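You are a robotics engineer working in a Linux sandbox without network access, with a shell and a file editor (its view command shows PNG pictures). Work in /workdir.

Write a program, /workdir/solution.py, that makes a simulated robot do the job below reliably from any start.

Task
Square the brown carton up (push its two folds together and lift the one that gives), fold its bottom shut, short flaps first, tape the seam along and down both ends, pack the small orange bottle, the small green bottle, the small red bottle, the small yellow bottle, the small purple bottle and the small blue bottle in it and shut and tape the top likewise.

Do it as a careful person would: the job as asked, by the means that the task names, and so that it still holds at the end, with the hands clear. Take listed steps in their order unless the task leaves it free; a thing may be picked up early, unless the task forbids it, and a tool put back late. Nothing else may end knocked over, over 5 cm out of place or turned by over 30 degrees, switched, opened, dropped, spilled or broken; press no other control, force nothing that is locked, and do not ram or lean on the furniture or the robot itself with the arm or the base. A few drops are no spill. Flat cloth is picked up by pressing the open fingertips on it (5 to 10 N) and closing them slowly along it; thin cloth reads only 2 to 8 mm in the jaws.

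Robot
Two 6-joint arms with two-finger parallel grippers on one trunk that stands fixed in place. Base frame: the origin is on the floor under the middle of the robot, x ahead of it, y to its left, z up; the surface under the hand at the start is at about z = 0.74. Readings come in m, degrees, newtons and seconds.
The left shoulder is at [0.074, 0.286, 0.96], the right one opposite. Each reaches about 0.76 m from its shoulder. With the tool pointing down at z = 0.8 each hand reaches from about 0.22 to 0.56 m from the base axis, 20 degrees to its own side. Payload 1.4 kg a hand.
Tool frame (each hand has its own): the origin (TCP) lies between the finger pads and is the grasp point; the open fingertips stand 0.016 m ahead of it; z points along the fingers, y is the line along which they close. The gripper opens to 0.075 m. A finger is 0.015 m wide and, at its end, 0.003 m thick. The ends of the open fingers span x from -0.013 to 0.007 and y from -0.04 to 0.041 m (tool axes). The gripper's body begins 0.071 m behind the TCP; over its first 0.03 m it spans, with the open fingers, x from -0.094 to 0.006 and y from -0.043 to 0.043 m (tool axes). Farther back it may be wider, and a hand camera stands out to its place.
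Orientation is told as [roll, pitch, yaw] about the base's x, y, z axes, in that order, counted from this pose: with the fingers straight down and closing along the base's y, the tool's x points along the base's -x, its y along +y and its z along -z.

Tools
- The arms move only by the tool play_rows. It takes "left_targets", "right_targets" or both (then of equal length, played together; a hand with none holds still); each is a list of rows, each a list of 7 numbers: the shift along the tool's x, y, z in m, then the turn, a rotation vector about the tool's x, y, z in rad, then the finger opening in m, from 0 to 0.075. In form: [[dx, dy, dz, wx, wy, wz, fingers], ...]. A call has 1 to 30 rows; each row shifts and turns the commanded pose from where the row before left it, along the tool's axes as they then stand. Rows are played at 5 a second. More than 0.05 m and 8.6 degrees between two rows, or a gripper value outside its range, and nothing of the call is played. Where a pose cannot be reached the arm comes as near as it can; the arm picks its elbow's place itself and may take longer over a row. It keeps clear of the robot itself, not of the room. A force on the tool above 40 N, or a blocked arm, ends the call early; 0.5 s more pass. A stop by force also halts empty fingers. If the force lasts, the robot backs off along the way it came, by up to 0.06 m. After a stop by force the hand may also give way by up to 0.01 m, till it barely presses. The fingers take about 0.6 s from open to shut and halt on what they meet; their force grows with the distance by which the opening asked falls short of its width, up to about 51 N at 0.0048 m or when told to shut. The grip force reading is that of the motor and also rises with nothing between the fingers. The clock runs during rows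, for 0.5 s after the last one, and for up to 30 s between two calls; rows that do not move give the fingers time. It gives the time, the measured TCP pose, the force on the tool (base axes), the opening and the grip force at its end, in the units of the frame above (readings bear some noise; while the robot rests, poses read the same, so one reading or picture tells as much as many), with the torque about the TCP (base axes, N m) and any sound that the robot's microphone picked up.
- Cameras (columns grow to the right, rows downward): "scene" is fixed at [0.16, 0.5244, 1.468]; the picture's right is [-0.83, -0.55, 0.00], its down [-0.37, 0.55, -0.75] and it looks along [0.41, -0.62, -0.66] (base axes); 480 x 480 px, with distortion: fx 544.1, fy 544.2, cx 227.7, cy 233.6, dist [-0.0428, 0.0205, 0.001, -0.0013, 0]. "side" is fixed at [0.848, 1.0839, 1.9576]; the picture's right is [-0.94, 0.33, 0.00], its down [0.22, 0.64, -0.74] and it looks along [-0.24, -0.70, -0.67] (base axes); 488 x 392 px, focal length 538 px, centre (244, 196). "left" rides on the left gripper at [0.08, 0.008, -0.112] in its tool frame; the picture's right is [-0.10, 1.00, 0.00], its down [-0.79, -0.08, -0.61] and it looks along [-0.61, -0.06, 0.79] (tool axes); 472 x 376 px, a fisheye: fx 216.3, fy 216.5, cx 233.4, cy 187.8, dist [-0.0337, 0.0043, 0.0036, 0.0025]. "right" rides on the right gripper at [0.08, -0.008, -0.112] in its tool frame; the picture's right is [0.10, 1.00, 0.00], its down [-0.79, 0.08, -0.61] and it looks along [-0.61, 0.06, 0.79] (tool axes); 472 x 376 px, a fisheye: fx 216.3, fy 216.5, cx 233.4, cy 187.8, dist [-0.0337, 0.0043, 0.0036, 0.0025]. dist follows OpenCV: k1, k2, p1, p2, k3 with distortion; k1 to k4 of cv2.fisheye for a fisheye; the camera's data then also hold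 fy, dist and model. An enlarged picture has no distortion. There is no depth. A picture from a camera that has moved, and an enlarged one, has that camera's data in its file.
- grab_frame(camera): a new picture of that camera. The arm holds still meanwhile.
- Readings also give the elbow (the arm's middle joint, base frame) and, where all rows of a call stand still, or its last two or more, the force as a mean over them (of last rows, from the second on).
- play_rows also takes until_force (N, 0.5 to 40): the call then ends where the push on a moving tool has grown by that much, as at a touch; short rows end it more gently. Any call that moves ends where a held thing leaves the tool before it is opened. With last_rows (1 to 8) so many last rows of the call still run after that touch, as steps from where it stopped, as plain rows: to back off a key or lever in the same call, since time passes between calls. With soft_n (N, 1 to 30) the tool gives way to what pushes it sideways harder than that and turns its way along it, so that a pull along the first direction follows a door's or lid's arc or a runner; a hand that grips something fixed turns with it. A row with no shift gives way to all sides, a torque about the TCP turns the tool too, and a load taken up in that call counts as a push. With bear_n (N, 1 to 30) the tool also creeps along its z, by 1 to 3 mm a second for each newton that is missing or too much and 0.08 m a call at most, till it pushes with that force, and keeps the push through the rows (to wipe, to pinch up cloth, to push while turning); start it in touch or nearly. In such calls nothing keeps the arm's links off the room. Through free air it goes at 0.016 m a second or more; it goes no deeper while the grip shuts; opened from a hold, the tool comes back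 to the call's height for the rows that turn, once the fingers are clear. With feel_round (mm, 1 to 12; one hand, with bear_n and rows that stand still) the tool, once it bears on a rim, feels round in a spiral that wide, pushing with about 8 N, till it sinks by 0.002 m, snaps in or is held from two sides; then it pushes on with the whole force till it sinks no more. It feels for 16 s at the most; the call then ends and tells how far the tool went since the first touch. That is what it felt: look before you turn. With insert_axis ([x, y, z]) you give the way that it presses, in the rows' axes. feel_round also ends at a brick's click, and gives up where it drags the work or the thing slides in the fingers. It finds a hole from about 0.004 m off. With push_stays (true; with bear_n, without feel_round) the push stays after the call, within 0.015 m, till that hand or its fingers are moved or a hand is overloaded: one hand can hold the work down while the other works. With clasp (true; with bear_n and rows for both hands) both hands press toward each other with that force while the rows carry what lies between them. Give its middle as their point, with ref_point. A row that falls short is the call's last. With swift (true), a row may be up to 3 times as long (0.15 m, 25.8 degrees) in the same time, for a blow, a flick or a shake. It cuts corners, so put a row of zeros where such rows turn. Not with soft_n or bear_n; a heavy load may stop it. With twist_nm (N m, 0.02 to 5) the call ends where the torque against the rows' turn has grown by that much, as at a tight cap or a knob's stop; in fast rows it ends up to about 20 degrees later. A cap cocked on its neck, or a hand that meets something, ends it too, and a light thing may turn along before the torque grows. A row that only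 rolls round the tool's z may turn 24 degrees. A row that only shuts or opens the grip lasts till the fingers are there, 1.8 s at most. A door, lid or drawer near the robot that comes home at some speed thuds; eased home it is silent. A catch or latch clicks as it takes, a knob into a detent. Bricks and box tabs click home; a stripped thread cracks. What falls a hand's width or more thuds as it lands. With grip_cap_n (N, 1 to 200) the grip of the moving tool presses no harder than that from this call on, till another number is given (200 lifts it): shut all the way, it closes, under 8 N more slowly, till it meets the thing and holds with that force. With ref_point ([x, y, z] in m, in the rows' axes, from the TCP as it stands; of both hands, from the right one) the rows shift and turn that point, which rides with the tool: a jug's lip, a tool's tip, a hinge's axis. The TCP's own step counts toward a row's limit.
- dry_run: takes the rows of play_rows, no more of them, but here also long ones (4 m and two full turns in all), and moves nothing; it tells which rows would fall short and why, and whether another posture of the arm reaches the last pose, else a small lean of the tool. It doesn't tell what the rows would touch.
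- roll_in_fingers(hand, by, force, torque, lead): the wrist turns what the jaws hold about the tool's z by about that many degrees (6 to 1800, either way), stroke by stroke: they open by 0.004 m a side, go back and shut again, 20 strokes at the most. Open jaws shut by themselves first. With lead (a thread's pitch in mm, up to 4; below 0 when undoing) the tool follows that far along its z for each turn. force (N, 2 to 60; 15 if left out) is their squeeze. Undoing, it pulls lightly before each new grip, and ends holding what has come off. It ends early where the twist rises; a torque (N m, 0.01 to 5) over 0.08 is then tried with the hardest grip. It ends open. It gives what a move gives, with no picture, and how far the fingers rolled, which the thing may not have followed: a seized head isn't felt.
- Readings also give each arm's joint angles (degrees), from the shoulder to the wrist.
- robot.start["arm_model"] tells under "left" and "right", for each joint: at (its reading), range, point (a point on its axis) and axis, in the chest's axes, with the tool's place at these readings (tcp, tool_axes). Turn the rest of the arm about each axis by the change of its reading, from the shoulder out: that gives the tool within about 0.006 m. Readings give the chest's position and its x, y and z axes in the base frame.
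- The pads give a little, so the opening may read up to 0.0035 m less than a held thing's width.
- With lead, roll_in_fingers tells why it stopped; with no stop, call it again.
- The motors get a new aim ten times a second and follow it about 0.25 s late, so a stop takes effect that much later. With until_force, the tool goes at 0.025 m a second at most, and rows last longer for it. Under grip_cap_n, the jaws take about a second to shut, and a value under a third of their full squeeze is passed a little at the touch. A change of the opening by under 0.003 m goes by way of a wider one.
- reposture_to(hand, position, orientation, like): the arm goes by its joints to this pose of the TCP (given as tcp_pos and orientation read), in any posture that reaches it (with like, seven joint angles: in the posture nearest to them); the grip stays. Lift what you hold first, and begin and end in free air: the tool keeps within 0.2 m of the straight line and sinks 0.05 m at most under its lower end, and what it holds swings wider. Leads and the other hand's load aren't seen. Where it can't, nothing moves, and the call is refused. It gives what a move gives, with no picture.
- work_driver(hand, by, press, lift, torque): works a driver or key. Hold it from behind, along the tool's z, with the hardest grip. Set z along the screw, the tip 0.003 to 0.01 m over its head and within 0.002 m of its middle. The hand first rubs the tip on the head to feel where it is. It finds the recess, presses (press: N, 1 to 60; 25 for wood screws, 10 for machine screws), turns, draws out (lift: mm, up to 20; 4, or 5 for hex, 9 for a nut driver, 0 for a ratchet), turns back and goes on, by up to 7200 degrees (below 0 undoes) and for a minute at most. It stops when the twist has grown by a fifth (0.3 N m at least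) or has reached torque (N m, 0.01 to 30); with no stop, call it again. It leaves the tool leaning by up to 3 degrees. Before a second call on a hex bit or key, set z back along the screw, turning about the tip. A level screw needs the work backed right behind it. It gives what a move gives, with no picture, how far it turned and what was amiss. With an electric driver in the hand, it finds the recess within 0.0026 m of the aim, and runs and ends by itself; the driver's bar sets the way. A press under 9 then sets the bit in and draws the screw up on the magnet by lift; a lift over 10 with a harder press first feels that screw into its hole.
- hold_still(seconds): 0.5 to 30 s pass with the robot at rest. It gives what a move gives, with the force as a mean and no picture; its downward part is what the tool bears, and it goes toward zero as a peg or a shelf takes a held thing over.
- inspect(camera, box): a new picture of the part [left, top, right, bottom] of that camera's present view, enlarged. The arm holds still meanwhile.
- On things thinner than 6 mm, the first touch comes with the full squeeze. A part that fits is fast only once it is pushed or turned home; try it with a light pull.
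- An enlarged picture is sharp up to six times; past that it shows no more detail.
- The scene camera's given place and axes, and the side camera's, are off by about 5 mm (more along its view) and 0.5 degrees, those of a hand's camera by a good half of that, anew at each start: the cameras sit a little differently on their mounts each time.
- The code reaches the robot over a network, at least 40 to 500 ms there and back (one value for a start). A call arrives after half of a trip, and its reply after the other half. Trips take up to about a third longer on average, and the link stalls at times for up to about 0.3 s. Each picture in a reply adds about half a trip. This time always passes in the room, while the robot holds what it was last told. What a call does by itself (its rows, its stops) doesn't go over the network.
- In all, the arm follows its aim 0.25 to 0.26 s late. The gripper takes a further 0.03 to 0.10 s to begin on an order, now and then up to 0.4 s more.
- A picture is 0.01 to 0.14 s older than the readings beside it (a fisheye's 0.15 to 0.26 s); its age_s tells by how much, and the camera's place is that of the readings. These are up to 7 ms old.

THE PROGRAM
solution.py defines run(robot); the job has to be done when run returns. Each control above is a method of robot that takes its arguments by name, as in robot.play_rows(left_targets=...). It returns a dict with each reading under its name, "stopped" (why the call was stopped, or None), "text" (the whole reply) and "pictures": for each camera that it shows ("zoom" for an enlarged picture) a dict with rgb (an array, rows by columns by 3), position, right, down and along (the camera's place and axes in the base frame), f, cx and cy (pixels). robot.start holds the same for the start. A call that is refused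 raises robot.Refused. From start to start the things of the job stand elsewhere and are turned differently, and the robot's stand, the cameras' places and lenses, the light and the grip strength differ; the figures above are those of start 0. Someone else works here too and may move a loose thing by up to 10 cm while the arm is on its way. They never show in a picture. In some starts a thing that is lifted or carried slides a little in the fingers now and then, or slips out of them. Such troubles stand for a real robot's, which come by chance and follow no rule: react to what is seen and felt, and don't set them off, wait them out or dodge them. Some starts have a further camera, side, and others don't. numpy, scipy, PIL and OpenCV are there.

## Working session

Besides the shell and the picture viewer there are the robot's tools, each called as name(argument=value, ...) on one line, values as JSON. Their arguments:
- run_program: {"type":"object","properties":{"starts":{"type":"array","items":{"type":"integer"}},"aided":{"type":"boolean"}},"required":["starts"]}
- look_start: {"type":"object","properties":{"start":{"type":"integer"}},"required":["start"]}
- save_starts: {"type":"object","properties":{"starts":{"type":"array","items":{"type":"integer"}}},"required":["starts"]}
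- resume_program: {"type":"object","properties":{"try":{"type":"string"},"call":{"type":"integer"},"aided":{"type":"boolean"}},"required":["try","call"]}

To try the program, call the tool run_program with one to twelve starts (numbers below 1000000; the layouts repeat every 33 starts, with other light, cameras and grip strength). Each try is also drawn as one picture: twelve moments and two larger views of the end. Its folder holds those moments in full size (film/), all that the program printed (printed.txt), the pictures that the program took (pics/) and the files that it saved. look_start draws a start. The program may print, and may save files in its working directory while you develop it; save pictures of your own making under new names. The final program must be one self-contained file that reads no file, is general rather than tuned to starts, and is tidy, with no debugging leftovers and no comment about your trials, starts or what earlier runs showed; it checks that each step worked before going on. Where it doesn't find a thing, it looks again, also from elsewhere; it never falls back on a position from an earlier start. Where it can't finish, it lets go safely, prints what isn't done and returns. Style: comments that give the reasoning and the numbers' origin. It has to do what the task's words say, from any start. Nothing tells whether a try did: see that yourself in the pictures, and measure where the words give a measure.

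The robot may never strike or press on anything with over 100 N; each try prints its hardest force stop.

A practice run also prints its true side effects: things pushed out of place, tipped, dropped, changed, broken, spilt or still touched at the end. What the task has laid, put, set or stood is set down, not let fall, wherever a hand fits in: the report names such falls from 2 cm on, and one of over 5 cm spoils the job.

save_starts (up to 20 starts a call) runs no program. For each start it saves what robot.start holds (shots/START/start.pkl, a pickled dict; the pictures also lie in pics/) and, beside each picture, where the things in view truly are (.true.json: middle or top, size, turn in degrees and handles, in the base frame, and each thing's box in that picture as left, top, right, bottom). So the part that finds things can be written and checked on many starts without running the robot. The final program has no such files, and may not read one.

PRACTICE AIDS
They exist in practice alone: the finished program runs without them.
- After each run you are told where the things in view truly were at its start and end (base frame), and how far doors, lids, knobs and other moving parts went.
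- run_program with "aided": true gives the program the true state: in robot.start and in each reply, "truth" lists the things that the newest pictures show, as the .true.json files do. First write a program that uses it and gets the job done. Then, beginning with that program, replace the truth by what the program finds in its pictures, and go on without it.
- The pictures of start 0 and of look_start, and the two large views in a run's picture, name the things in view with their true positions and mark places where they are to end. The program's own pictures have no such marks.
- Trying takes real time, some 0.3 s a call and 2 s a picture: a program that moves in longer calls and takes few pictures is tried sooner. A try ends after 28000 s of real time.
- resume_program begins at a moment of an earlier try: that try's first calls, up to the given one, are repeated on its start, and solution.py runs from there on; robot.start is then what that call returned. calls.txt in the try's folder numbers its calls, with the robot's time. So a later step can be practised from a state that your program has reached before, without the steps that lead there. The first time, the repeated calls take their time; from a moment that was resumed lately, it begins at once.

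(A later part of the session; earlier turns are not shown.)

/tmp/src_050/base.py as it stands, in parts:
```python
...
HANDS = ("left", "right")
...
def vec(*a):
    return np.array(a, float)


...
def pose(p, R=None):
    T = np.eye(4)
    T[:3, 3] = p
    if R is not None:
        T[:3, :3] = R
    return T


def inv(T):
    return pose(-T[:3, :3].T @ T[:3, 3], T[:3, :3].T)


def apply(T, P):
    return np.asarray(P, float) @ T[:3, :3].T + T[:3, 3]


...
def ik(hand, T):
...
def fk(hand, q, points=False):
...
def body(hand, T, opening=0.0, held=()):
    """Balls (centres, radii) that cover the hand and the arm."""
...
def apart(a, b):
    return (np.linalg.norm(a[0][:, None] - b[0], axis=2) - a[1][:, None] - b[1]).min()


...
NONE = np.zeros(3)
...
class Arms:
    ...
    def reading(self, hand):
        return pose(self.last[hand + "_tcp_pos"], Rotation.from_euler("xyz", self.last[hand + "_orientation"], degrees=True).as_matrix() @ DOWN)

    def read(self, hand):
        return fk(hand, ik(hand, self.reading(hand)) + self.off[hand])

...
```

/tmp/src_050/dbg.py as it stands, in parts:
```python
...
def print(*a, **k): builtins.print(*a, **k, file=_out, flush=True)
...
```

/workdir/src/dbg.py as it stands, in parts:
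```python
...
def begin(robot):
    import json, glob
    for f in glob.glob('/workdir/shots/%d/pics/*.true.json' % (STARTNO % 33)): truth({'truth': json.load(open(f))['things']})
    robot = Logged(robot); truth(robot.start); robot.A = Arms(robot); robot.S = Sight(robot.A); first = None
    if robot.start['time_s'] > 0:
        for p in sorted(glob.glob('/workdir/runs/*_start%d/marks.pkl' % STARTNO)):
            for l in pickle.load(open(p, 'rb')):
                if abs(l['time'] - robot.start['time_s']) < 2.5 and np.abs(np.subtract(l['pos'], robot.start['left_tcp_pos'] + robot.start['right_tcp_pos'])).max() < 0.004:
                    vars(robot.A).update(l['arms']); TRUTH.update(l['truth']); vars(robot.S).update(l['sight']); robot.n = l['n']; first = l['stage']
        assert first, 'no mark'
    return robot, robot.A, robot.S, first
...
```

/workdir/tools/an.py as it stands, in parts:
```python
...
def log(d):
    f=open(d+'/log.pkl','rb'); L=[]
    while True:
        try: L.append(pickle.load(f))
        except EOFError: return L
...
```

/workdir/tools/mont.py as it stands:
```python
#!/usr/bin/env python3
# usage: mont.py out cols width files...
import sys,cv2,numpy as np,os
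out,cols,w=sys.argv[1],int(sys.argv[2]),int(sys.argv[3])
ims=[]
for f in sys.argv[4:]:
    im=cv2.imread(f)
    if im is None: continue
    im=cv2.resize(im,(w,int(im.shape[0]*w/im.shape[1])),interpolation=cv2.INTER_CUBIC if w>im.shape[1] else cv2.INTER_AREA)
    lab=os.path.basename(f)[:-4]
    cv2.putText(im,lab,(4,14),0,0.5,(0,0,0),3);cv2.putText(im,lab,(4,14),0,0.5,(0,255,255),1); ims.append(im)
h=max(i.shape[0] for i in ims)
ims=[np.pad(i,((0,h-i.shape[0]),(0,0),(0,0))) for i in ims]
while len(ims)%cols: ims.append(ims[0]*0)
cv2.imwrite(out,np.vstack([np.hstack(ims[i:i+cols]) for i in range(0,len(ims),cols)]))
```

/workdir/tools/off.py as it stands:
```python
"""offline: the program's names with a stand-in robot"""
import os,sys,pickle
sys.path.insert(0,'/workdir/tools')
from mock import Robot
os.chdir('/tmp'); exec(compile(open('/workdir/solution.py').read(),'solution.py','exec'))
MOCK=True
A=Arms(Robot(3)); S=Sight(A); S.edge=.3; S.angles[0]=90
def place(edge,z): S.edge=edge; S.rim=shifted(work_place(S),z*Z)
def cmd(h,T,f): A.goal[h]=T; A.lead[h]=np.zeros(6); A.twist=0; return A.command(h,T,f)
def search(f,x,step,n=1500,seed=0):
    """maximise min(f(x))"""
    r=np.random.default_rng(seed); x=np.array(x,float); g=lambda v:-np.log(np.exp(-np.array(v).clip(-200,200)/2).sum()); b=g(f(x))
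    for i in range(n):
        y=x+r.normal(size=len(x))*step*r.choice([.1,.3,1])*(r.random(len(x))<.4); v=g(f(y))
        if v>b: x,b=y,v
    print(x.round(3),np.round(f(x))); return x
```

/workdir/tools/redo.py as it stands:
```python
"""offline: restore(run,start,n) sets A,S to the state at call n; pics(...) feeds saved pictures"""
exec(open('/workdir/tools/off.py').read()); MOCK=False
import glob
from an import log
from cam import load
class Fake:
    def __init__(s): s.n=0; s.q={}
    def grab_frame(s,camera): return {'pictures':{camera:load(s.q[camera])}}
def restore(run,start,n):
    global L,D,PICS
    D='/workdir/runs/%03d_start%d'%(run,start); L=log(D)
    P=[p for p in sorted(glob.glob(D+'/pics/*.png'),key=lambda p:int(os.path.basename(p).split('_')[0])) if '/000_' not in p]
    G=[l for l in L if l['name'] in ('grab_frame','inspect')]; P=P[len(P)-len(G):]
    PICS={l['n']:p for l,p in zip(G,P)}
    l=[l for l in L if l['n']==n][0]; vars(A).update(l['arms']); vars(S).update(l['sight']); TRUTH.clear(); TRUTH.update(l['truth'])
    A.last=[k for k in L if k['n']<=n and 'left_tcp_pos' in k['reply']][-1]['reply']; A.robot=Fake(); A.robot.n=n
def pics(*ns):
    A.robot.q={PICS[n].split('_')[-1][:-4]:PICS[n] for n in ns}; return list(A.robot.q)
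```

View /workdir/v/a.png

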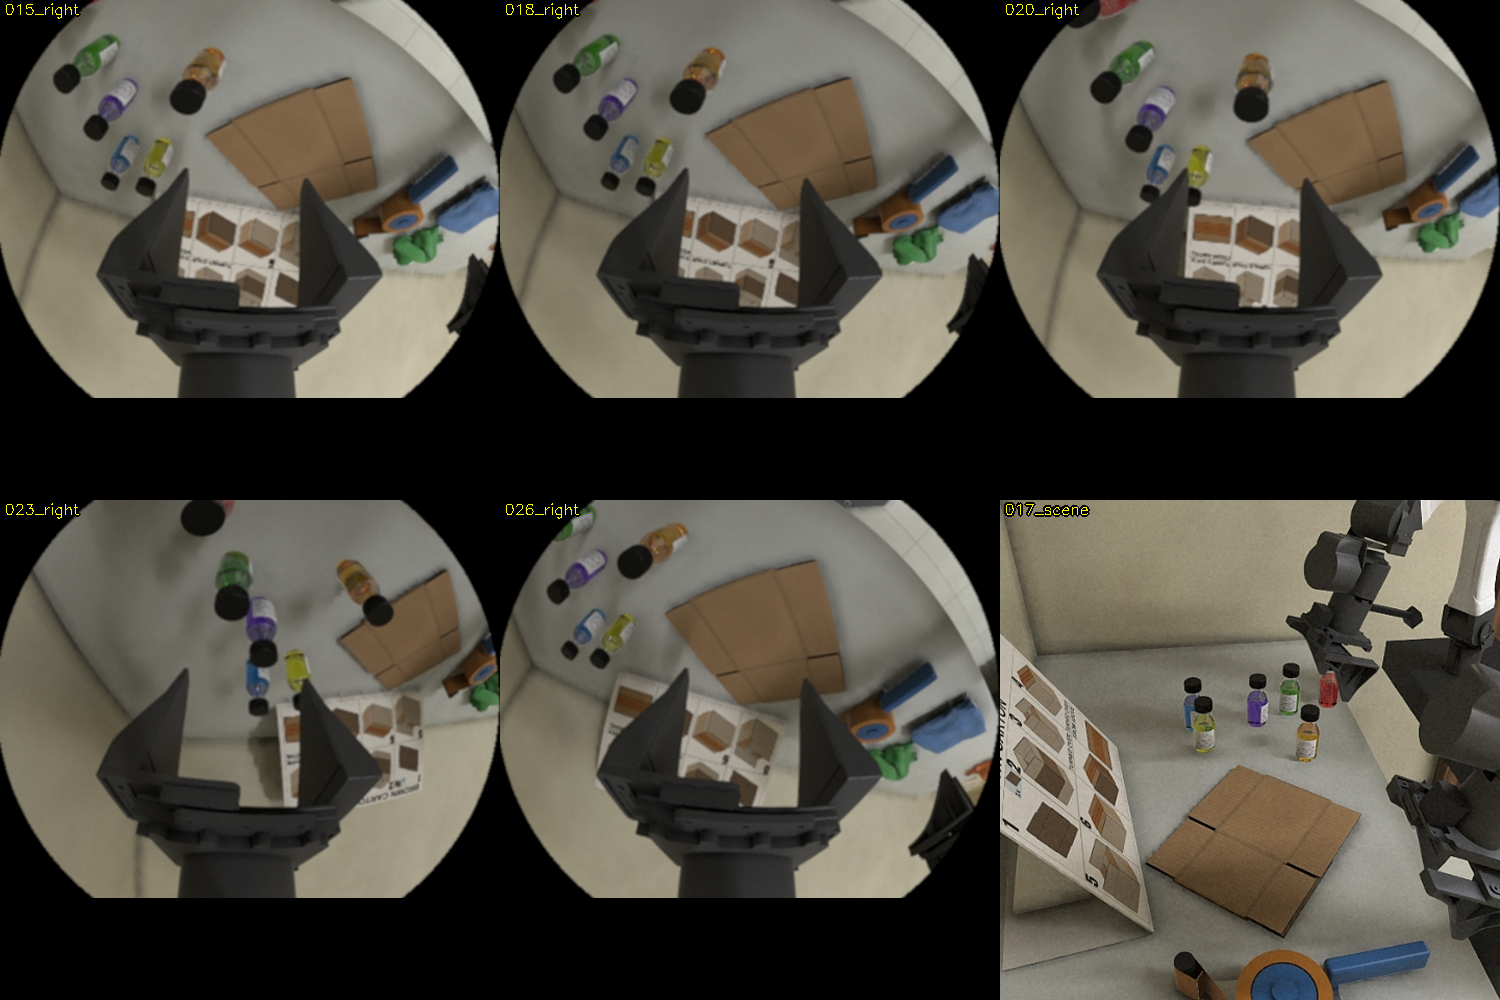

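```bash
cd /workdir; cat > /tmp/a.py <<'E'
exec(open('/workdir/tools/redo.py').read())
for st,n,row in ((0,267,18),(26,86,13)):
    restore(51,st,n-1); 
    l=[l for l in L if l['n']==n][0]; rows=l['args']['left_targets']; T=l['arms']['cmd']['left']; Ts=[T]
    print(len(rows),[ (k['n'],k['name'],len(k['args'].get('left_targets',[]))) for k in L if n-2<=k['n']<=n], l['reply']['text'][:0])
    for r in rows[::-1]: Ts.insert(0,Ts[0]@inv(pose(vec(*r[:3]),Rotation.from_rotvec(r[3:6]).as_matrix())))
    for k in range(row-3,min(row+3,len(Ts))):
        for tag,TR in (('cmd',l['arms']['cmd']['right']),('read',A.reading('right'))):
            B=[body('left',Ts[k],0),body('right',TR,A.grip['right'])]
            d=np.linalg.norm(B[0][0][:,None]-B[1][0],axis=2)-B[0][1][:,None]-B[1][1]; i,j=np.unravel_index(d.argmin(),d.shape)
            print(st,k,tag,round(d.min()*1000),i,j,apply(inv(Ts[k]),B[0][0][i]).round(3),apply(inv(TR),B[1][0][j]).round(3),ik('left',Ts[k]).round())
    print(ik('right',TR).round(), ik('left',A.reading('left')).round(), l['reply']['left_joint angles'])
E
python3 /tmp/a.py; tools/o 51 3 3raise | head -12;  tools/o 51 0 3raise | head -24
```

```text
24 [(265, 'grab_frame', 0), (266, 'play_rows', 30), (267, 'play_rows', 24)] 
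0 15 cmd 74 14 28 [0.    0.002 0.012] [ 0.038  0.161 -0.326] [ 69. -30. 131. -29.  94.  -3.]
0 15 read 72 6 28 [ 0.    -0.002  0.012] [ 0.024  0.166 -0.332] [ 69. -30. 131. -29.  94.  -3.]
0 16 cmd 59 14 28 [0.    0.002 0.012] [ 0.038  0.161 -0.326] [ 69. -29. 134. -32.  94.  -5.]
0 16 read 60 14 27 [0.    0.002 0.012] [ 0.002  0.13  -0.307] [ 69. -29. 134. -32.  94.  -5.]
0 17 cmd 49 14 28 [0.    0.002 0.012] [ 0.038  0.161 -0.326] [ 69. -27. 136. -34.  94.  -7.]
0 17 read 54 14 27 [0.    0.002 0.012] [ 0.002  0.13  -0.307] [ 69. -27. 136. -34.  94.  -7.]
0 18 cmd 45 14 28 [0.    0.002 0.012] [ 0.038  0.161 -0.326] [ 70. -23. 140. -40.  94.  -9.]
0 18 read 55 14 27 [0.    0.002 0.012] [ 0.002  0.13  -0.307] [ 70. -23. 140. -40.  94.  -9.]
0 19 cmd 57 14 28 [0.    0.002 0.012] [ 0.038  0.161 -0.326] [ 70. -20. 143. -45.  94. -11.]
0 19 read 69 14 27 [0.    0.002 0.012] [ 0.002  0.13  -0.307] [ 70. -20. 143. -45.  94. -11.]
0 20 cmd 73 6 30 [ 0.    -0.002  0.012] [ 0.097  0.204 -0.3  ] [ 70. -16. 147. -50.  94. -13.]
0 20 read 90 6 30 [ 0.    -0.002  0.012] [ 0.083  0.211 -0.309] [ 70. -16. 147. -50.  94. -13.]
[ 36.  37.  68.  57.  67. -45.] [ 20. -25. 115.  22.  92. -49.] [69.8, -25.6, 0.0, 137.6, -26.6, 95.1, -6.5]
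15 [(84, 'play_rows', 10), (85, 'play_rows', 14), (86, 'play_rows', 15)] 
26 10 cmd 14 6 19 [ 0.    -0.002  0.012] [-0.01   0.045 -0.085] [ 46.  30. 111.   2. 100. -49.]
26 10 read 23 15 19 [-0.005  0.004 -0.01 ] [-0.01   0.045 -0.085] [ 46.  30. 111.   2. 100. -49.]
26 11 cmd 13 6 19 [ 0.    -0.002  0.012] [-0.01   0.045 -0.085] [ 46.  30. 110.   2. 100. -49.]
26 11 read 18 15 19 [-0.005  0.004 -0.01 ] [-0.01   0.045 -0.085] [ 46.  30. 110.   2. 100. -49.]
26 12 cmd 13 6 19 [ 0.    -0.002  0.012] [-0.01   0.045 -0.085] [ 45.  31. 110.   1. 100. -49.]
26 12 read 14 15 19 [-0.005  0.004 -0.01 ] [-0.01   0.045 -0.085] [ 45.  31. 110.   1. 100. -49.]
26 13 cmd 14 6 19 [ 0.    -0.002  0.012] [-0.01   0.045 -0.085] [ 45.  31. 109.   1. 100. -49.]
26 13 read 10 15 19 [-0.005  0.004 -0.01 ] [-0.01   0.045 -0.085] [ 45.  31. 109.   1. 100. -49.]
26 14 cmd 15 21 24 [-0.078  0.045 -0.085] [-0.035  0.018 -0.238] [ 45.  31. 109.   0. 100. -50.]
26 14 read 6 15 19 [-0.005  0.004 -0.01 ] [-0.01   0.045 -0.085] [ 45.  31. 109.   0. 100. -50.]
26 15 cmd 13 21 24 [-0.078  0.045 -0.085] [-0.035  0.018 -0.238] [ 44.  32. 108.  -0. 100. -50.]
26 15 read 3 15 19 [-0.005  0.004 -0.01 ] [-0.01   0.045 -0.085] [ 44.  32. 108.  -0. 100. -50.]
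[27. 54. 82. 16. 70. 29.] [ 51.  27. 119.   6.  98. -44.] [46.4, 29.6, 0.0, 111.9, 6.8, 98.1, -47.5]
== 3raise_flap @90 t=148
 look#95 lr q0.93 K(.422 .068 .745; -90) 2 0 0 0 0 err(7 4 0; 1) [-1.1 1.4 -1.2 .7 -.4 2. ] [ .8 -.8 1. -2. .9 .2]
planted #97 | l e(-6 8 -4; 2 1 0) F(-1.9 .8 4.3) | r e(-8 -3 2; -1 1 0) F(-2.0 -2.8 10.3) | C [.478 .118 .745] y-92 t2 W2
in #99 | l e(7 -3 4; 0 -2 1) F(-3.0 -.7 -1.2) | r e(-0 -3 -3; -1 1 -1) F(.1 -.8 13.8) | C [.47 .12 .745] y-92 t2 W2
arc #100 | l e(0 1 -5; 0 0 1) F(-3.3 -.8 -5.2) | C [.471 .12 .745] y-93 t2 bB-11 W2
arc #101 | l e(-2 4 -9; 1 1 0) F(-3.5 .1 -4.9) | C [.474 .121 .746] y-94 t2 bB-22 W2
arc #102 | l e(-15 10 -15; 2 4 0) F(-6.5 2.0 -1.1) | C [.482 .123 .745] y-96 t2 bB-49 W2
arc #103 | l e(23 -4 19; -2 -5 1) F(-1.0 1.1 .3) | C [.483 .123 .745] y-96 t2 bB-43 W2
 look#109 lr q0.93 K(.420 .078 .745; -96) 2 0 0 -42 0 err(5 4 0; 1) [-1.2 1.4 -1.3 1.1 -.3 2.4] [ .7 -.8 1.2 -2. .8 .2]
== 4square_up @110 t=197
 look#115 sr q0.97 K(.419 .081 .745; -97) 2 0 0 -38 0 err(4 7 0; 0) [ .4 -.9 1.5 -2.1 1.3 .6]
pinched #121 | r e(1 -1 1; 0 0 0) F(-1.6 .1 1.3) w2.7 | C [.483 .121 .742] y-97 t0 bB-38 W2
== 3raise_flap @77 t=118
 parted 78 6
 parted 80 4
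 look#82 lr q0.93 K(.435 .066 .745; -82) 2 0 0 0 0 err(11 2 0; 0) [ .6 -.2 -.4 -.6 1.9 -.4] [ .2 .5 -.3 -4.4 -1.1 -.3]
planted #87 | l e(-4 4 2; 1 1 0) F(-3.1 1.2 6.9) | r e(-5 -5 -5; -1 2 0) F(-.9 -1.1 8.0) | C [.477 .127 .745] y-82 t2 W2
 parted 88 4
in #89 | l e(2 0 2; 0 -1 0) F(-.9 -1.6 -1.6) | r e(-0 -3 -2; -1 1 0) F(-.7 -.9 12.3) | C [.469 .126 .745] y-84 t2 W2
arc #90 | l e(-0 1 -7; 1 0 0) F(-4.1 -1.9 -4.2) | C [.47 .127 .745] y-84 t2 bB-9 W2
arc #91 | l e(-4 5 -13; 2 1 0) F(-4.1 -.6 -6.3) | C [.476 .129 .745] y-86 t2 bB-19 W2
arc #92 | l e(-23 5 -22; 2 5 -1) F(-8.1 .2 -1.2) | C [.48 .13 .745] y-87 t2 bB-41 W2
arc #93 | l e(-4 2 1; 0 1 0) F(-5.7 .7 1.0) | C [.481 .13 .745] y-87 t2 bB-110 W2
 look#99 lr q0.92 K(.432 .074 .745; -87) 2 0 0 -62 0 err(10 3 0; 1) [ .5 -. -.4 -.6 2. -.1] [ .2 .6 -.1 -4.7 -1.3 -.5]
== 4square_up @100 t=169
 look#105 sr q0.96 K(.431 .073 .745; -87) 2 0 0 -61 0 err(10 1 0; 1) [ .1 . .9 -4.9 -1.4 -.3]
pinched #109 | r e(-1 0 0; 0 0 0) F(-.6 -.8 -.2) w2.5 | C [.483 .13 .742] y-87 t0 bB-61 W2
stood #115 | r e(-1 -1 -1; 0 0 0) F(-.4 .3 -.8) w2.5 | C [.463 .074 .861] y-167 t92 bB-59 W2
 look#118 sl q0.95 K(.420 .060 .929; -167) 3 0 0 -62 0 err(8 3 3; 0) [ .7 -. -.1 -1.4 2.2 .3]
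pinched #124 | l e(3 -1 -1; 0 -1 0) F(.7 .3 1.9) w2.9 | C [.464 .075 .864] y-167 t91 bB-60 W2
drawn #125 | l e(-8 4 -2; 2 1 0) F(3.4 -2.9 .6) w2.5 | r e(3 0 -2; 0 0 -1) F(-3.6 2.6 -1.6) w2.5 | C [.423 .093 .861] y-161 t91 bB-59 W49
drawn #126 | l e(-6 -2 0; 0 1 0) F(1.3 2.5 -.8) w2.5 | r e(2 2 0; 0 0 0) F(-4.2 .2 -.3) w2.5 | C [.377 .069 .86] y-155 t90 bB-60 W92
drawn #127 | l e(-3 -4 -1; 0 0 0) F(-1.3 6.0 -.7) w2.5 | r e(-1 3 1; 0 0 0) F(-2.5 -4.2 .0) w2.5 | C [.352 .038 .86] y-155 t89 bB-60 W135
drawn #130 | l e(-1 -3 -1; 0 0 1) F(-1.6 .8 -.1) w2.5 | r e(1 -1 -2; -1 0 0) F(1.8 .0 -.3) w2.5 | C [.379 .067 .859] y-155 t90 bB-59 W90
 look#135 sl q0.91 K(.414 .018 .920; -155) 91 0 1 -58 -2 err(11 1 0; 0) [ .6 .5 -.6 -1.6 1.8 -.2]
straight #137 | r e(-1 10 1; 2 0 1) F(-.6 -1.8 .8) w2.5 | C [.38 .072 .859] y-155 t90 bB14 W90
```

```bash
cd /workdir; cat > /tmp/a.py <<'E'
exec(open('/workdir/tools/redo.py').read())
for run,st,n in ((51,0,267),(50,2,276)):
    restore(run,st,n-1); 
    l=[l for l in L if l['n']==n][0]; rows=l['args']['left_targets']; T=l['arms']['cmd']['left']; Ts=[T]
    for r in rows[::-1]: Ts.insert(0,Ts[0]@inv(pose(vec(*r[:3]),Rotation.from_rotvec(r[3:6]).as_matrix())))
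    TR=l['arms']['cmd']['right']
    for k in range(max(len(Ts)-13,0),len(Ts)):
        B=[body('left',Ts[k],0,A.held['left']),body('right',TR,A.grip['right'])]
        d=np.linalg.norm(B[0][0][:,None]-B[1][0],axis=2)-B[0][1][:,None]-B[1][1]; i,j=np.unravel_index(d.argmin(),d.shape)
        print(st,k,round(d.min()*1000),round(1000*apart(body('left',Ts[k]),B[1])),i,j,Ts[k][:3,3].round(3),B[0][0][i].round(3),B[1][0][j].round(3))
    print(fk('right',ik('right',TR),True)[1].round(3))
E
python3 /tmp/a.py; python3 tools/mont.py v/a.png 3 520 $(ls runs/051_start0/pics/*.png | tail -3|head -2) $(ls runs/051_start0/film/* | tail -1); python3 -c "
import cv2;a=cv2.imread('/workdir/runs/051_start0/film.png');print(a.shape);b=cv2.imread('/workdir/v/a.png');a=a[-a.shape[0]*45//100:];a=cv2.resize(a,(b.shape[1],a.shape[0]*b.shape[1]//a.shape[1]));import numpy as np;cv2.imwrite('/workdir/v/a.png',np.vstack([b,a]))"
```

```text
0 12 100 100 29 16 [ 0.188 -0.022  1.167] [ 0.254 -0.025  0.992] [ 0.362 -0.02   0.923]
0 13 70 80 26 27 [ 0.198 -0.037  1.194] [ 0.207 -0.044  1.125] [ 0.309 -0.12   1.176]
0 14 50 74 26 28 [ 0.205 -0.043  1.217] [ 0.214 -0.056  1.148] [ 0.272 -0.146  1.195]
0 15 30 74 26 28 [ 0.213 -0.048  1.239] [ 0.221 -0.067  1.172] [ 0.272 -0.146  1.195]
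0 16 34 59 23 30 [ 0.214 -0.056  1.215] [ 0.186 -0.099  1.119] [ 0.217 -0.186  1.159]
0 17 36 49 24 30 [ 0.215 -0.063  1.191] [ 0.183 -0.098  1.118] [ 0.217 -0.186  1.159]
0 18 44 45 24 31 [ 0.219 -0.073  1.159] [ 0.189 -0.104  1.084] [ 0.182 -0.212  1.109]
0 19 47 57 32 28 [ 0.222 -0.079  1.127] [ 0.213 -0.074  1.158] [ 0.272 -0.146  1.195]
0 20 50 73 34 28 [ 0.223 -0.082  1.094] [ 0.199 -0.075  1.184] [ 0.272 -0.146  1.195]
0 21 53 82 34 28 [ 0.223 -0.081  1.079] [ 0.198 -0.076  1.168] [ 0.272 -0.146  1.195]
0 22 55 89 34 28 [ 0.224 -0.081  1.07 ] [ 0.198 -0.077  1.159] [ 0.272 -0.146  1.195]
0 23 56 92 34 28 [ 0.225 -0.08   1.065] [ 0.199 -0.077  1.155] [ 0.272 -0.146  1.195]
0 24 56 95 34 28 [ 0.226 -0.08   1.063] [ 0.199 -0.077  1.152] [ 0.272 -0.146  1.195]
[[ 0.076 -0.288  0.96 ]
 [ 0.217 -0.186  1.159]
 [ 0.419 -0.04   1.119]
 [ 0.426 -0.035  1.045]]
2 12 70 83 25 26 [0.248 0.016 1.128] [ 0.224 -0.026  1.088] [ 0.324 -0.091  1.155]
2 13 75 79 25 26 [0.244 0.007 1.123] [ 0.219 -0.033  1.08 ] [ 0.324 -0.091  1.155]
2 14 76 76 6 26 [ 0.24  -0.003  1.118] [ 0.248 -0.012  1.12 ] [ 0.324 -0.091  1.155]
2 15 73 75 32 26 [ 0.236 -0.012  1.112] [ 0.236 -0.002  1.144] [ 0.324 -0.091  1.155]
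2 16 71 75 32 26 [ 0.231 -0.021  1.107] [ 0.231 -0.012  1.139] [ 0.324 -0.091  1.155]
2 17 70 77 33 27 [ 0.226 -0.028  1.102] [ 0.224 -0.016  1.164] [ 0.29  -0.118  1.178]
2 18 67 79 33 27 [ 0.222 -0.036  1.097] [ 0.217 -0.026  1.159] [ 0.29  -0.118  1.178]
2 19 67 84 33 27 [ 0.216 -0.043  1.092] [ 0.208 -0.034  1.154] [ 0.29  -0.118  1.178]
2 20 69 89 33 27 [ 0.211 -0.05   1.087] [ 0.199 -0.043  1.148] [ 0.29  -0.118  1.178]
2 21 67 93 30 16 [ 0.205 -0.055  1.082] [ 0.263 -0.04   0.904] [ 0.351 -0.004  0.912]
2 22 65 96 30 16 [ 0.202 -0.059  1.079] [ 0.267 -0.042  0.904] [ 0.351 -0.004  0.912]
2 23 64 97 30 16 [ 0.2   -0.06   1.078] [ 0.268 -0.043  0.904] [ 0.351 -0.004  0.912]
2 24 62 97 30 16 [ 0.201 -0.061  1.077] [ 0.27  -0.043  0.904] [ 0.351 -0.004  0.912]
[[ 0.076 -0.288  0.96 ]
 [ 0.2   -0.189  1.171]
 [ 0.392 -0.038  1.109]
 [ 0.406 -0.027  1.037]]
(1000, 1280, 3)
```

View /workdir/v/a.png

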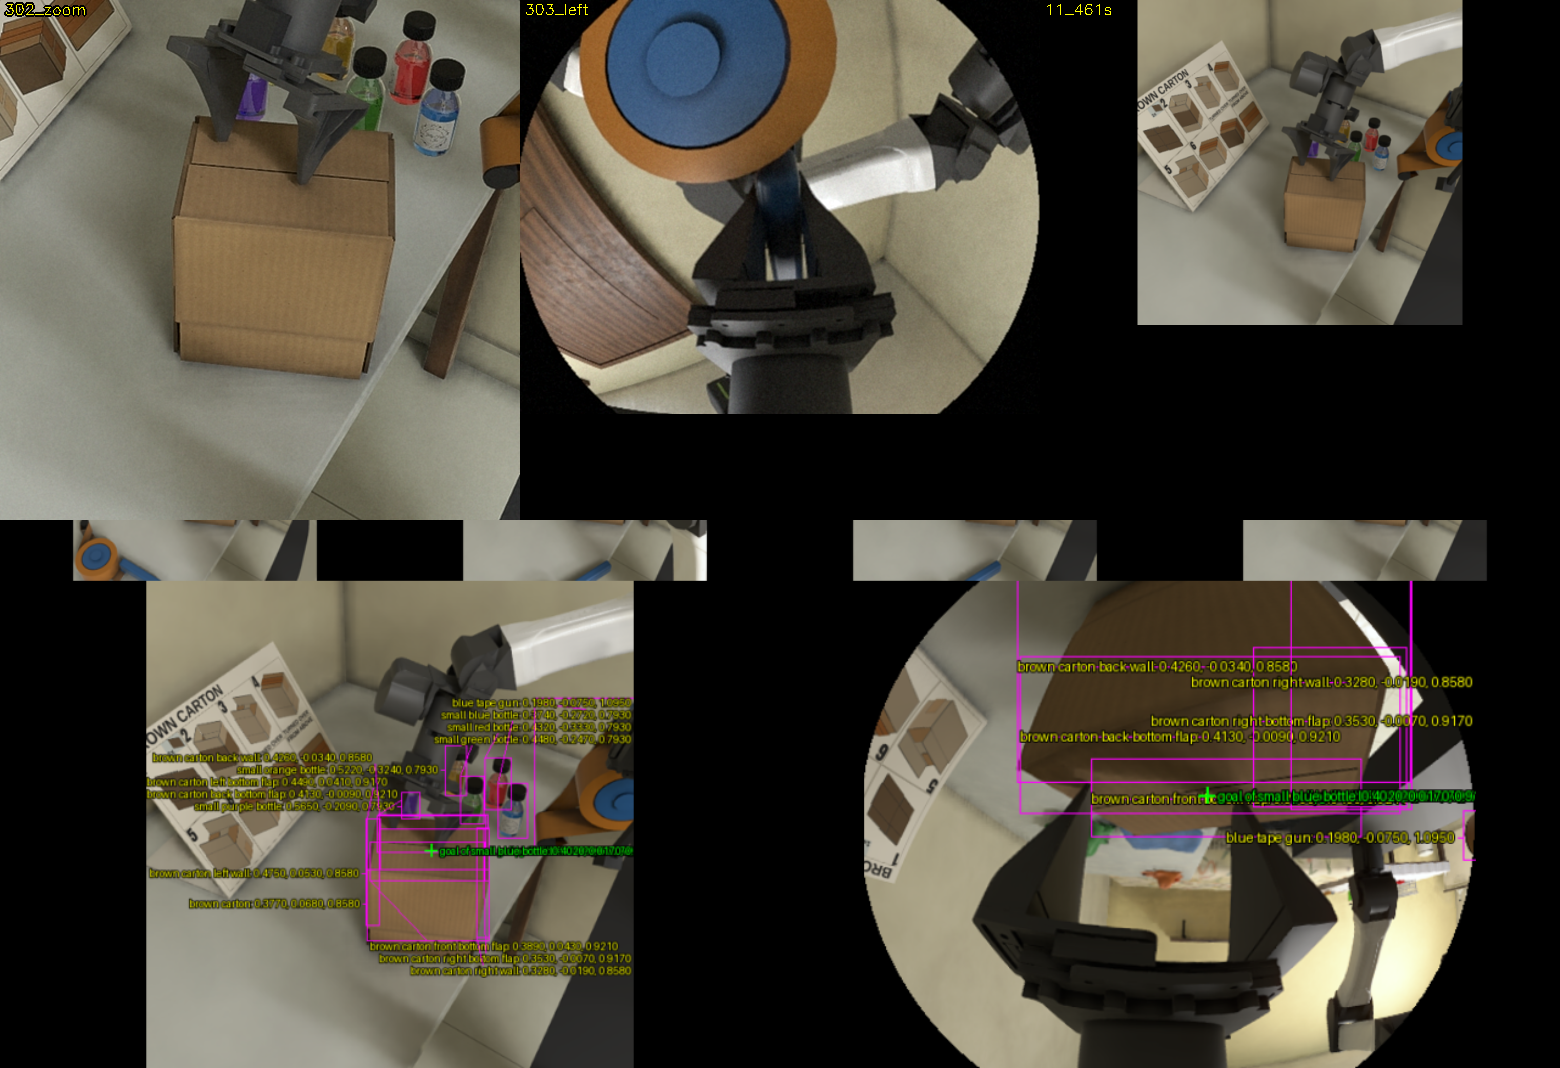

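```bash
cd /workdir/tools; python3 - <<'E'
from an import *
import re,collections
L=log(glob.glob('/workdir/runs/025_*')[0]); D=[l for l in L if l['name']=='dry_run']
seen=set()
for l in D:
    k=re.sub(r'[-\d.]+','#',l['reply']['text'])
    if k not in seen and len(seen)<5: seen.add(k); print({a:b for a,b in l['reply'].items() if a!='truth'})
c=collections.defaultdict(list)
for d in sorted(glob.glob('/workdir/runs/*')):
    try: L=log(d)
    except Exception: continue
    for l in L:
        r=l['reply']
        if r.get('stopped'): c[re.sub(r'[-\d.]+','#',r['stopped'])[:230]].append((d[-12:],l.get('n')))
        for t in r.get('text','').split('\n'):
            if 'heard' in t:
                for w in set(re.findall(r'[a-z]+',t)): c['heard '+w].append((d[-12:],l.get('n')))
for k,v in c.items(): print(k,len(v),v[-2:])
E
grep -h "left the\|slid" /workdir/runs/*/calls.txt | head; sed -n 150,163p /workdir/runs/047_start2/calls.txt | cut -c1-150
```

```text
{'stopped': None, 'text': 'every row is in reach', 'every row is in reach': ''}
{'stopped': None, 'text': "left hand would fall short: row 6 (row 6: the arm would meet the robot's body; short by 0.022 m and 3.0 degrees; no clear posture reaches the last pose from here; it does with the tool turned by [-10.0, 9.0, -6.0] degrees about the base axes)", 'left hand would fall short': "row 6 (row 6: the arm would meet the robot's body; short by 0.022 m and 3.0 degrees; no clear posture reaches the last pose from here; it does with the tool turned by [-10.0, 9.0, -6.0] degrees about the base axes)"}
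{'stopped': None, 'text': "left hand would fall short: row 5, 6 (row 5: the arm would meet the robot's body; short by 0.011 m and 1.0 degrees; no clear posture reaches the last pose from here; it does with the tool turned by [-2.0, 30.0, -1.0] degrees about the base axes)", 'left hand would fall short': "row 5, 6 (row 5: the arm would meet the robot's body; short by 0.011 m and 1.0 degrees; no clear posture reaches the last pose from here; it does with the tool turned by [-2.0, 30.0, -1.0] degrees about the base axes)"}
{'stopped': None, 'text': "left hand would fall short: row 6 (row 6: the arm would meet the robot's body; short by 0.003 m and 1.0 degrees; another posture of the arm reaches the last pose)", 'left hand would fall short': "row 6 (row 6: the arm would meet the robot's body; short by 0.003 m and 1.0 degrees; another posture of the arm reaches the last pose)"}
{'stopped': None, 'text': 'left hand would fall short: row 6 (row 6: the arm would meet the other arm; short by 0.036 m and 7.0 degrees; no clear posture reaches the last pose from here; it does with the tool turned by [8.0, -10.0, 8.0] degrees about the base axes)', 'left hand would fall short': 'row 6 (row 6: the arm would meet the other arm; short by 0.036 m and 7.0 degrees; no clear posture reaches the last pose from here; it does with the tool turned by [8.0, -10.0, 8.0] degrees about the base axes)'}
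stopped in row # (right hand): the force on the tool passed its limit at # N (the readings are from after the stop); the commanded pose is now the measured one 3 [('/008_start71', 5), ('/008_start71', 7)]
stopped in row # (right hand): the arm was blocked (hand on something outside); the commanded pose is now the measured one 13 [('s/008_start5', 12), ('/033_start26', 172)]
stopped in row # (left hand): the arm was blocked (hand on something outside); the commanded pose is now the measured one 8 [('/007_start71', 13), ('/007_start71', 14)]
stopped in row # (left hand): the force on the tool passed its limit at # N (the readings are from after the stop); the commanded pose is now the measured one 1 [('/007_start38', 3)]
stopped in row # (left hand): the arm was blocked; the commanded pose is now the measured one 2 [('008_start104', 13), ('/042_start26', 266)]
stopped in row # (right hand): the arm was blocked; the commanded pose is now the measured one 2 [('/021_start26', 35), ('/022_start26', 37)]
heard heard 22 [('s/050_start2', 303), ('s/050_start2', 309)]
heard rip 20 [('s/050_start2', 302), ('s/050_start2', 303)]
heard snap 2 [('/041_start26', 240), ('s/050_start2', 309)]
stopped in row # (right hand): the held thing left the tool; the commanded pose is now the measured one 2 [('/043_start22', 103), ('s/043_start3', 63)]
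stopped in row # (right hand): the arm was blocked (forearm on something outside); the commanded pose is now the measured one 1 [('s/043_start7', 69)]
150 354.6 s play_rows
151 355.1 s grab_frame
152 358.0 s play_rows
153 360.4 s play_rows
154 361.6 s play_rows
155 363.2 s play_rows
156 365.4 s play_rows
157 369.6 s play_rows
158 370.8 s play_rows
159 373.2 s play_rows
160 374.3 s play_rows
161 375.9 s play_rows
162 378.4 s play_rows
163 379.9 s hold_still
```

```bash
cd /workdir/tools; python3 - <<'E'
from an import *
for d,n in (('043_start22',103),('043_start3',63)):
    L=log('/workdir/runs/'+d)
    for l in L:
        if n-4<=l['n']<=n+3:
            r=l['reply']; t=[(t['name'][6:9],t['centre'],t.get('tilt')) for t in r.get('truth',[]) if 'bottle' in t['name'] and (abs(t['centre'][2]-.793)>.002)]
            print(l['n'],l['name'],len(l['args'].get('right_targets',[])),r.get('time_s'),r.get('right_tcp_pos'),r.get('right_grip_width'),r.get('right_grip_force'),t,r['stopped'] and r['stopped'][:30],[x for x in r['text'].split('\n') if 'heard' in x])
E
```

```text
99 play_rows 1 164.6 [0.4059, -0.2458, 0.8527] 0.0646 0.0 [] None []
100 play_rows 1 166.0 [0.4039, -0.2462, 0.8523] 0.0316 49.7 [] None []
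101 grab_frame 0 None None None None [] None []
102 play_rows 5 168.0 [0.4062, -0.2462, 0.8762] 0.0316 49.8 [('blu', [0.406, -0.245, 0.816], 2)] None []
103 play_rows 17 172.4 [0.4321, -0.2243, 0.8867] 0.0 37.4 [] stopped in row 14 (right hand) []
104 inspect 0 None None None None [] None []
105 grab_frame 0 None None None None [] None []
106 grab_frame 0 None None None None [] None []
59 play_rows 7 88.4 [0.6252, -0.003, 0.8015] 0.0648 0.1 [] None []
60 play_rows 1 89.2 [0.6241, -0.0038, 0.8154] 0.0648 0.0 [] None []
61 play_rows 1 90.1 [0.6181, -0.0071, 0.8146] 0.0648 0.0 [] None []
62 play_rows 1 90.9 [0.6153, -0.008, 0.7969] 0.0648 0.2 [] None []
63 play_rows 1 92.6 [0.6122, -0.0103, 0.7947] 0.0 27.7 [('pur', [0.64, 0.076, 0.761], 90)] stopped in row 1 (right hand): []
64 inspect 0 None None None None [('pur', [0.625, 0.082, 0.761], 91)] None []
65 grab_frame 0 None None None None [('pur', [0.623, 0.083, 0.761], 90)] None []
66 grab_frame 0 None None None None [('pur', [0.625, 0.082, 0.761], 90)] None []
```

```bash
cd /workdir/tools; python3 - <<'E'
from an import *
for d,n in (('042_start26',266),('033_start26',172),('021_start26', 35), ('022_start26', 37)):
    L=log('/workdir/runs/'+d)
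    for l in L:
        if n-1<=l['n']<=n+2 and l['name'] in('play_rows','hold_still'):
            r=l['reply']; print(d,l['n'],[k[0] for k in l['args']],r['left_ft_force'],r['right_ft_force'],r['stopped'] and r['stopped'][:30])
E
cat > /tmp/a.py <<'E'
exec(open('/workdir/tools/redo.py').read())
restore(51,3,133)
for tag,T in (('goal',A.goal),('cmd',{h:cmd(h,A.goal[h],NONE) for h in HANDS})):
    B=[body(h,T[h],A.grip[h]) for h in HANDS]
    d=np.linalg.norm(B[0][0][:,None]-B[1][0],axis=2)-B[0][1][:,None]-B[1][1]; i,j=np.unravel_index(d.argmin(),d.shape)
    print(tag,round(d.min()*1000),i,j,apply(inv(T['left']),B[0][0][i]).round(3),apply(inv(T['right']),B[1][0][j]).round(3),[ik(h,T[h]).round() for h in HANDS])
E
python3 /tmp/a.py
```

```text
042_start26 265 ['l', 'r'] [-4.7, -0.6, -4.3] [0.3, -0.8, 17.9] None
042_start26 266 ['l', 'r'] [0.1, -0.6, -3.6] [-1.1, -0.8, 4.8] stopped in row 5 (left hand): 
033_start26 172 ['l'] [-1.1, 1.8, -2.1] [0.6, -1.8, 3.6] stopped in row 12 (right hand)
021_start26 34 ['l', 'r'] [-11.1, 2.2, 30.1] [3.8, -3.0, -17.5] None
021_start26 35 ['l', 'r'] [-1.6, 1.9, 4.6] [1.4, -3.0, -0.4] stopped in row 15 (right hand)
021_start26 36 ['l'] [0.9, 0.3, 0.6] [-0.5, -0.3, -0.1] None
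021_start26 37 ['r'] [0.5, -1.2, -0.2] [-1.6, -4.7, 1.8] None
022_start26 36 ['r'] [0.0, 0.1, -0.8] [-3.5, -4.3, 12.5] None
022_start26 37 ['r'] [-0.3, 0.0, -0.8] [-2.0, -2.1, 4.7] stopped in row 2 (right hand):
goal 11 11 21 [-0.01  -0.035 -0.085] [-0.078  0.045 -0.085] [array([ 42.,  22.,  72.,  71., 114.,  53.]), array([ 39.,  -0., 123.,  12.,  73.,  41.])]
cmd -11 11 21 [-0.01  -0.035 -0.085] [-0.078  0.045 -0.085] [array([ 45.,  24.,  70.,  74., 115.,  54.]), array([ 38.,   1., 121.,  13.,  72.,  40.])]
```

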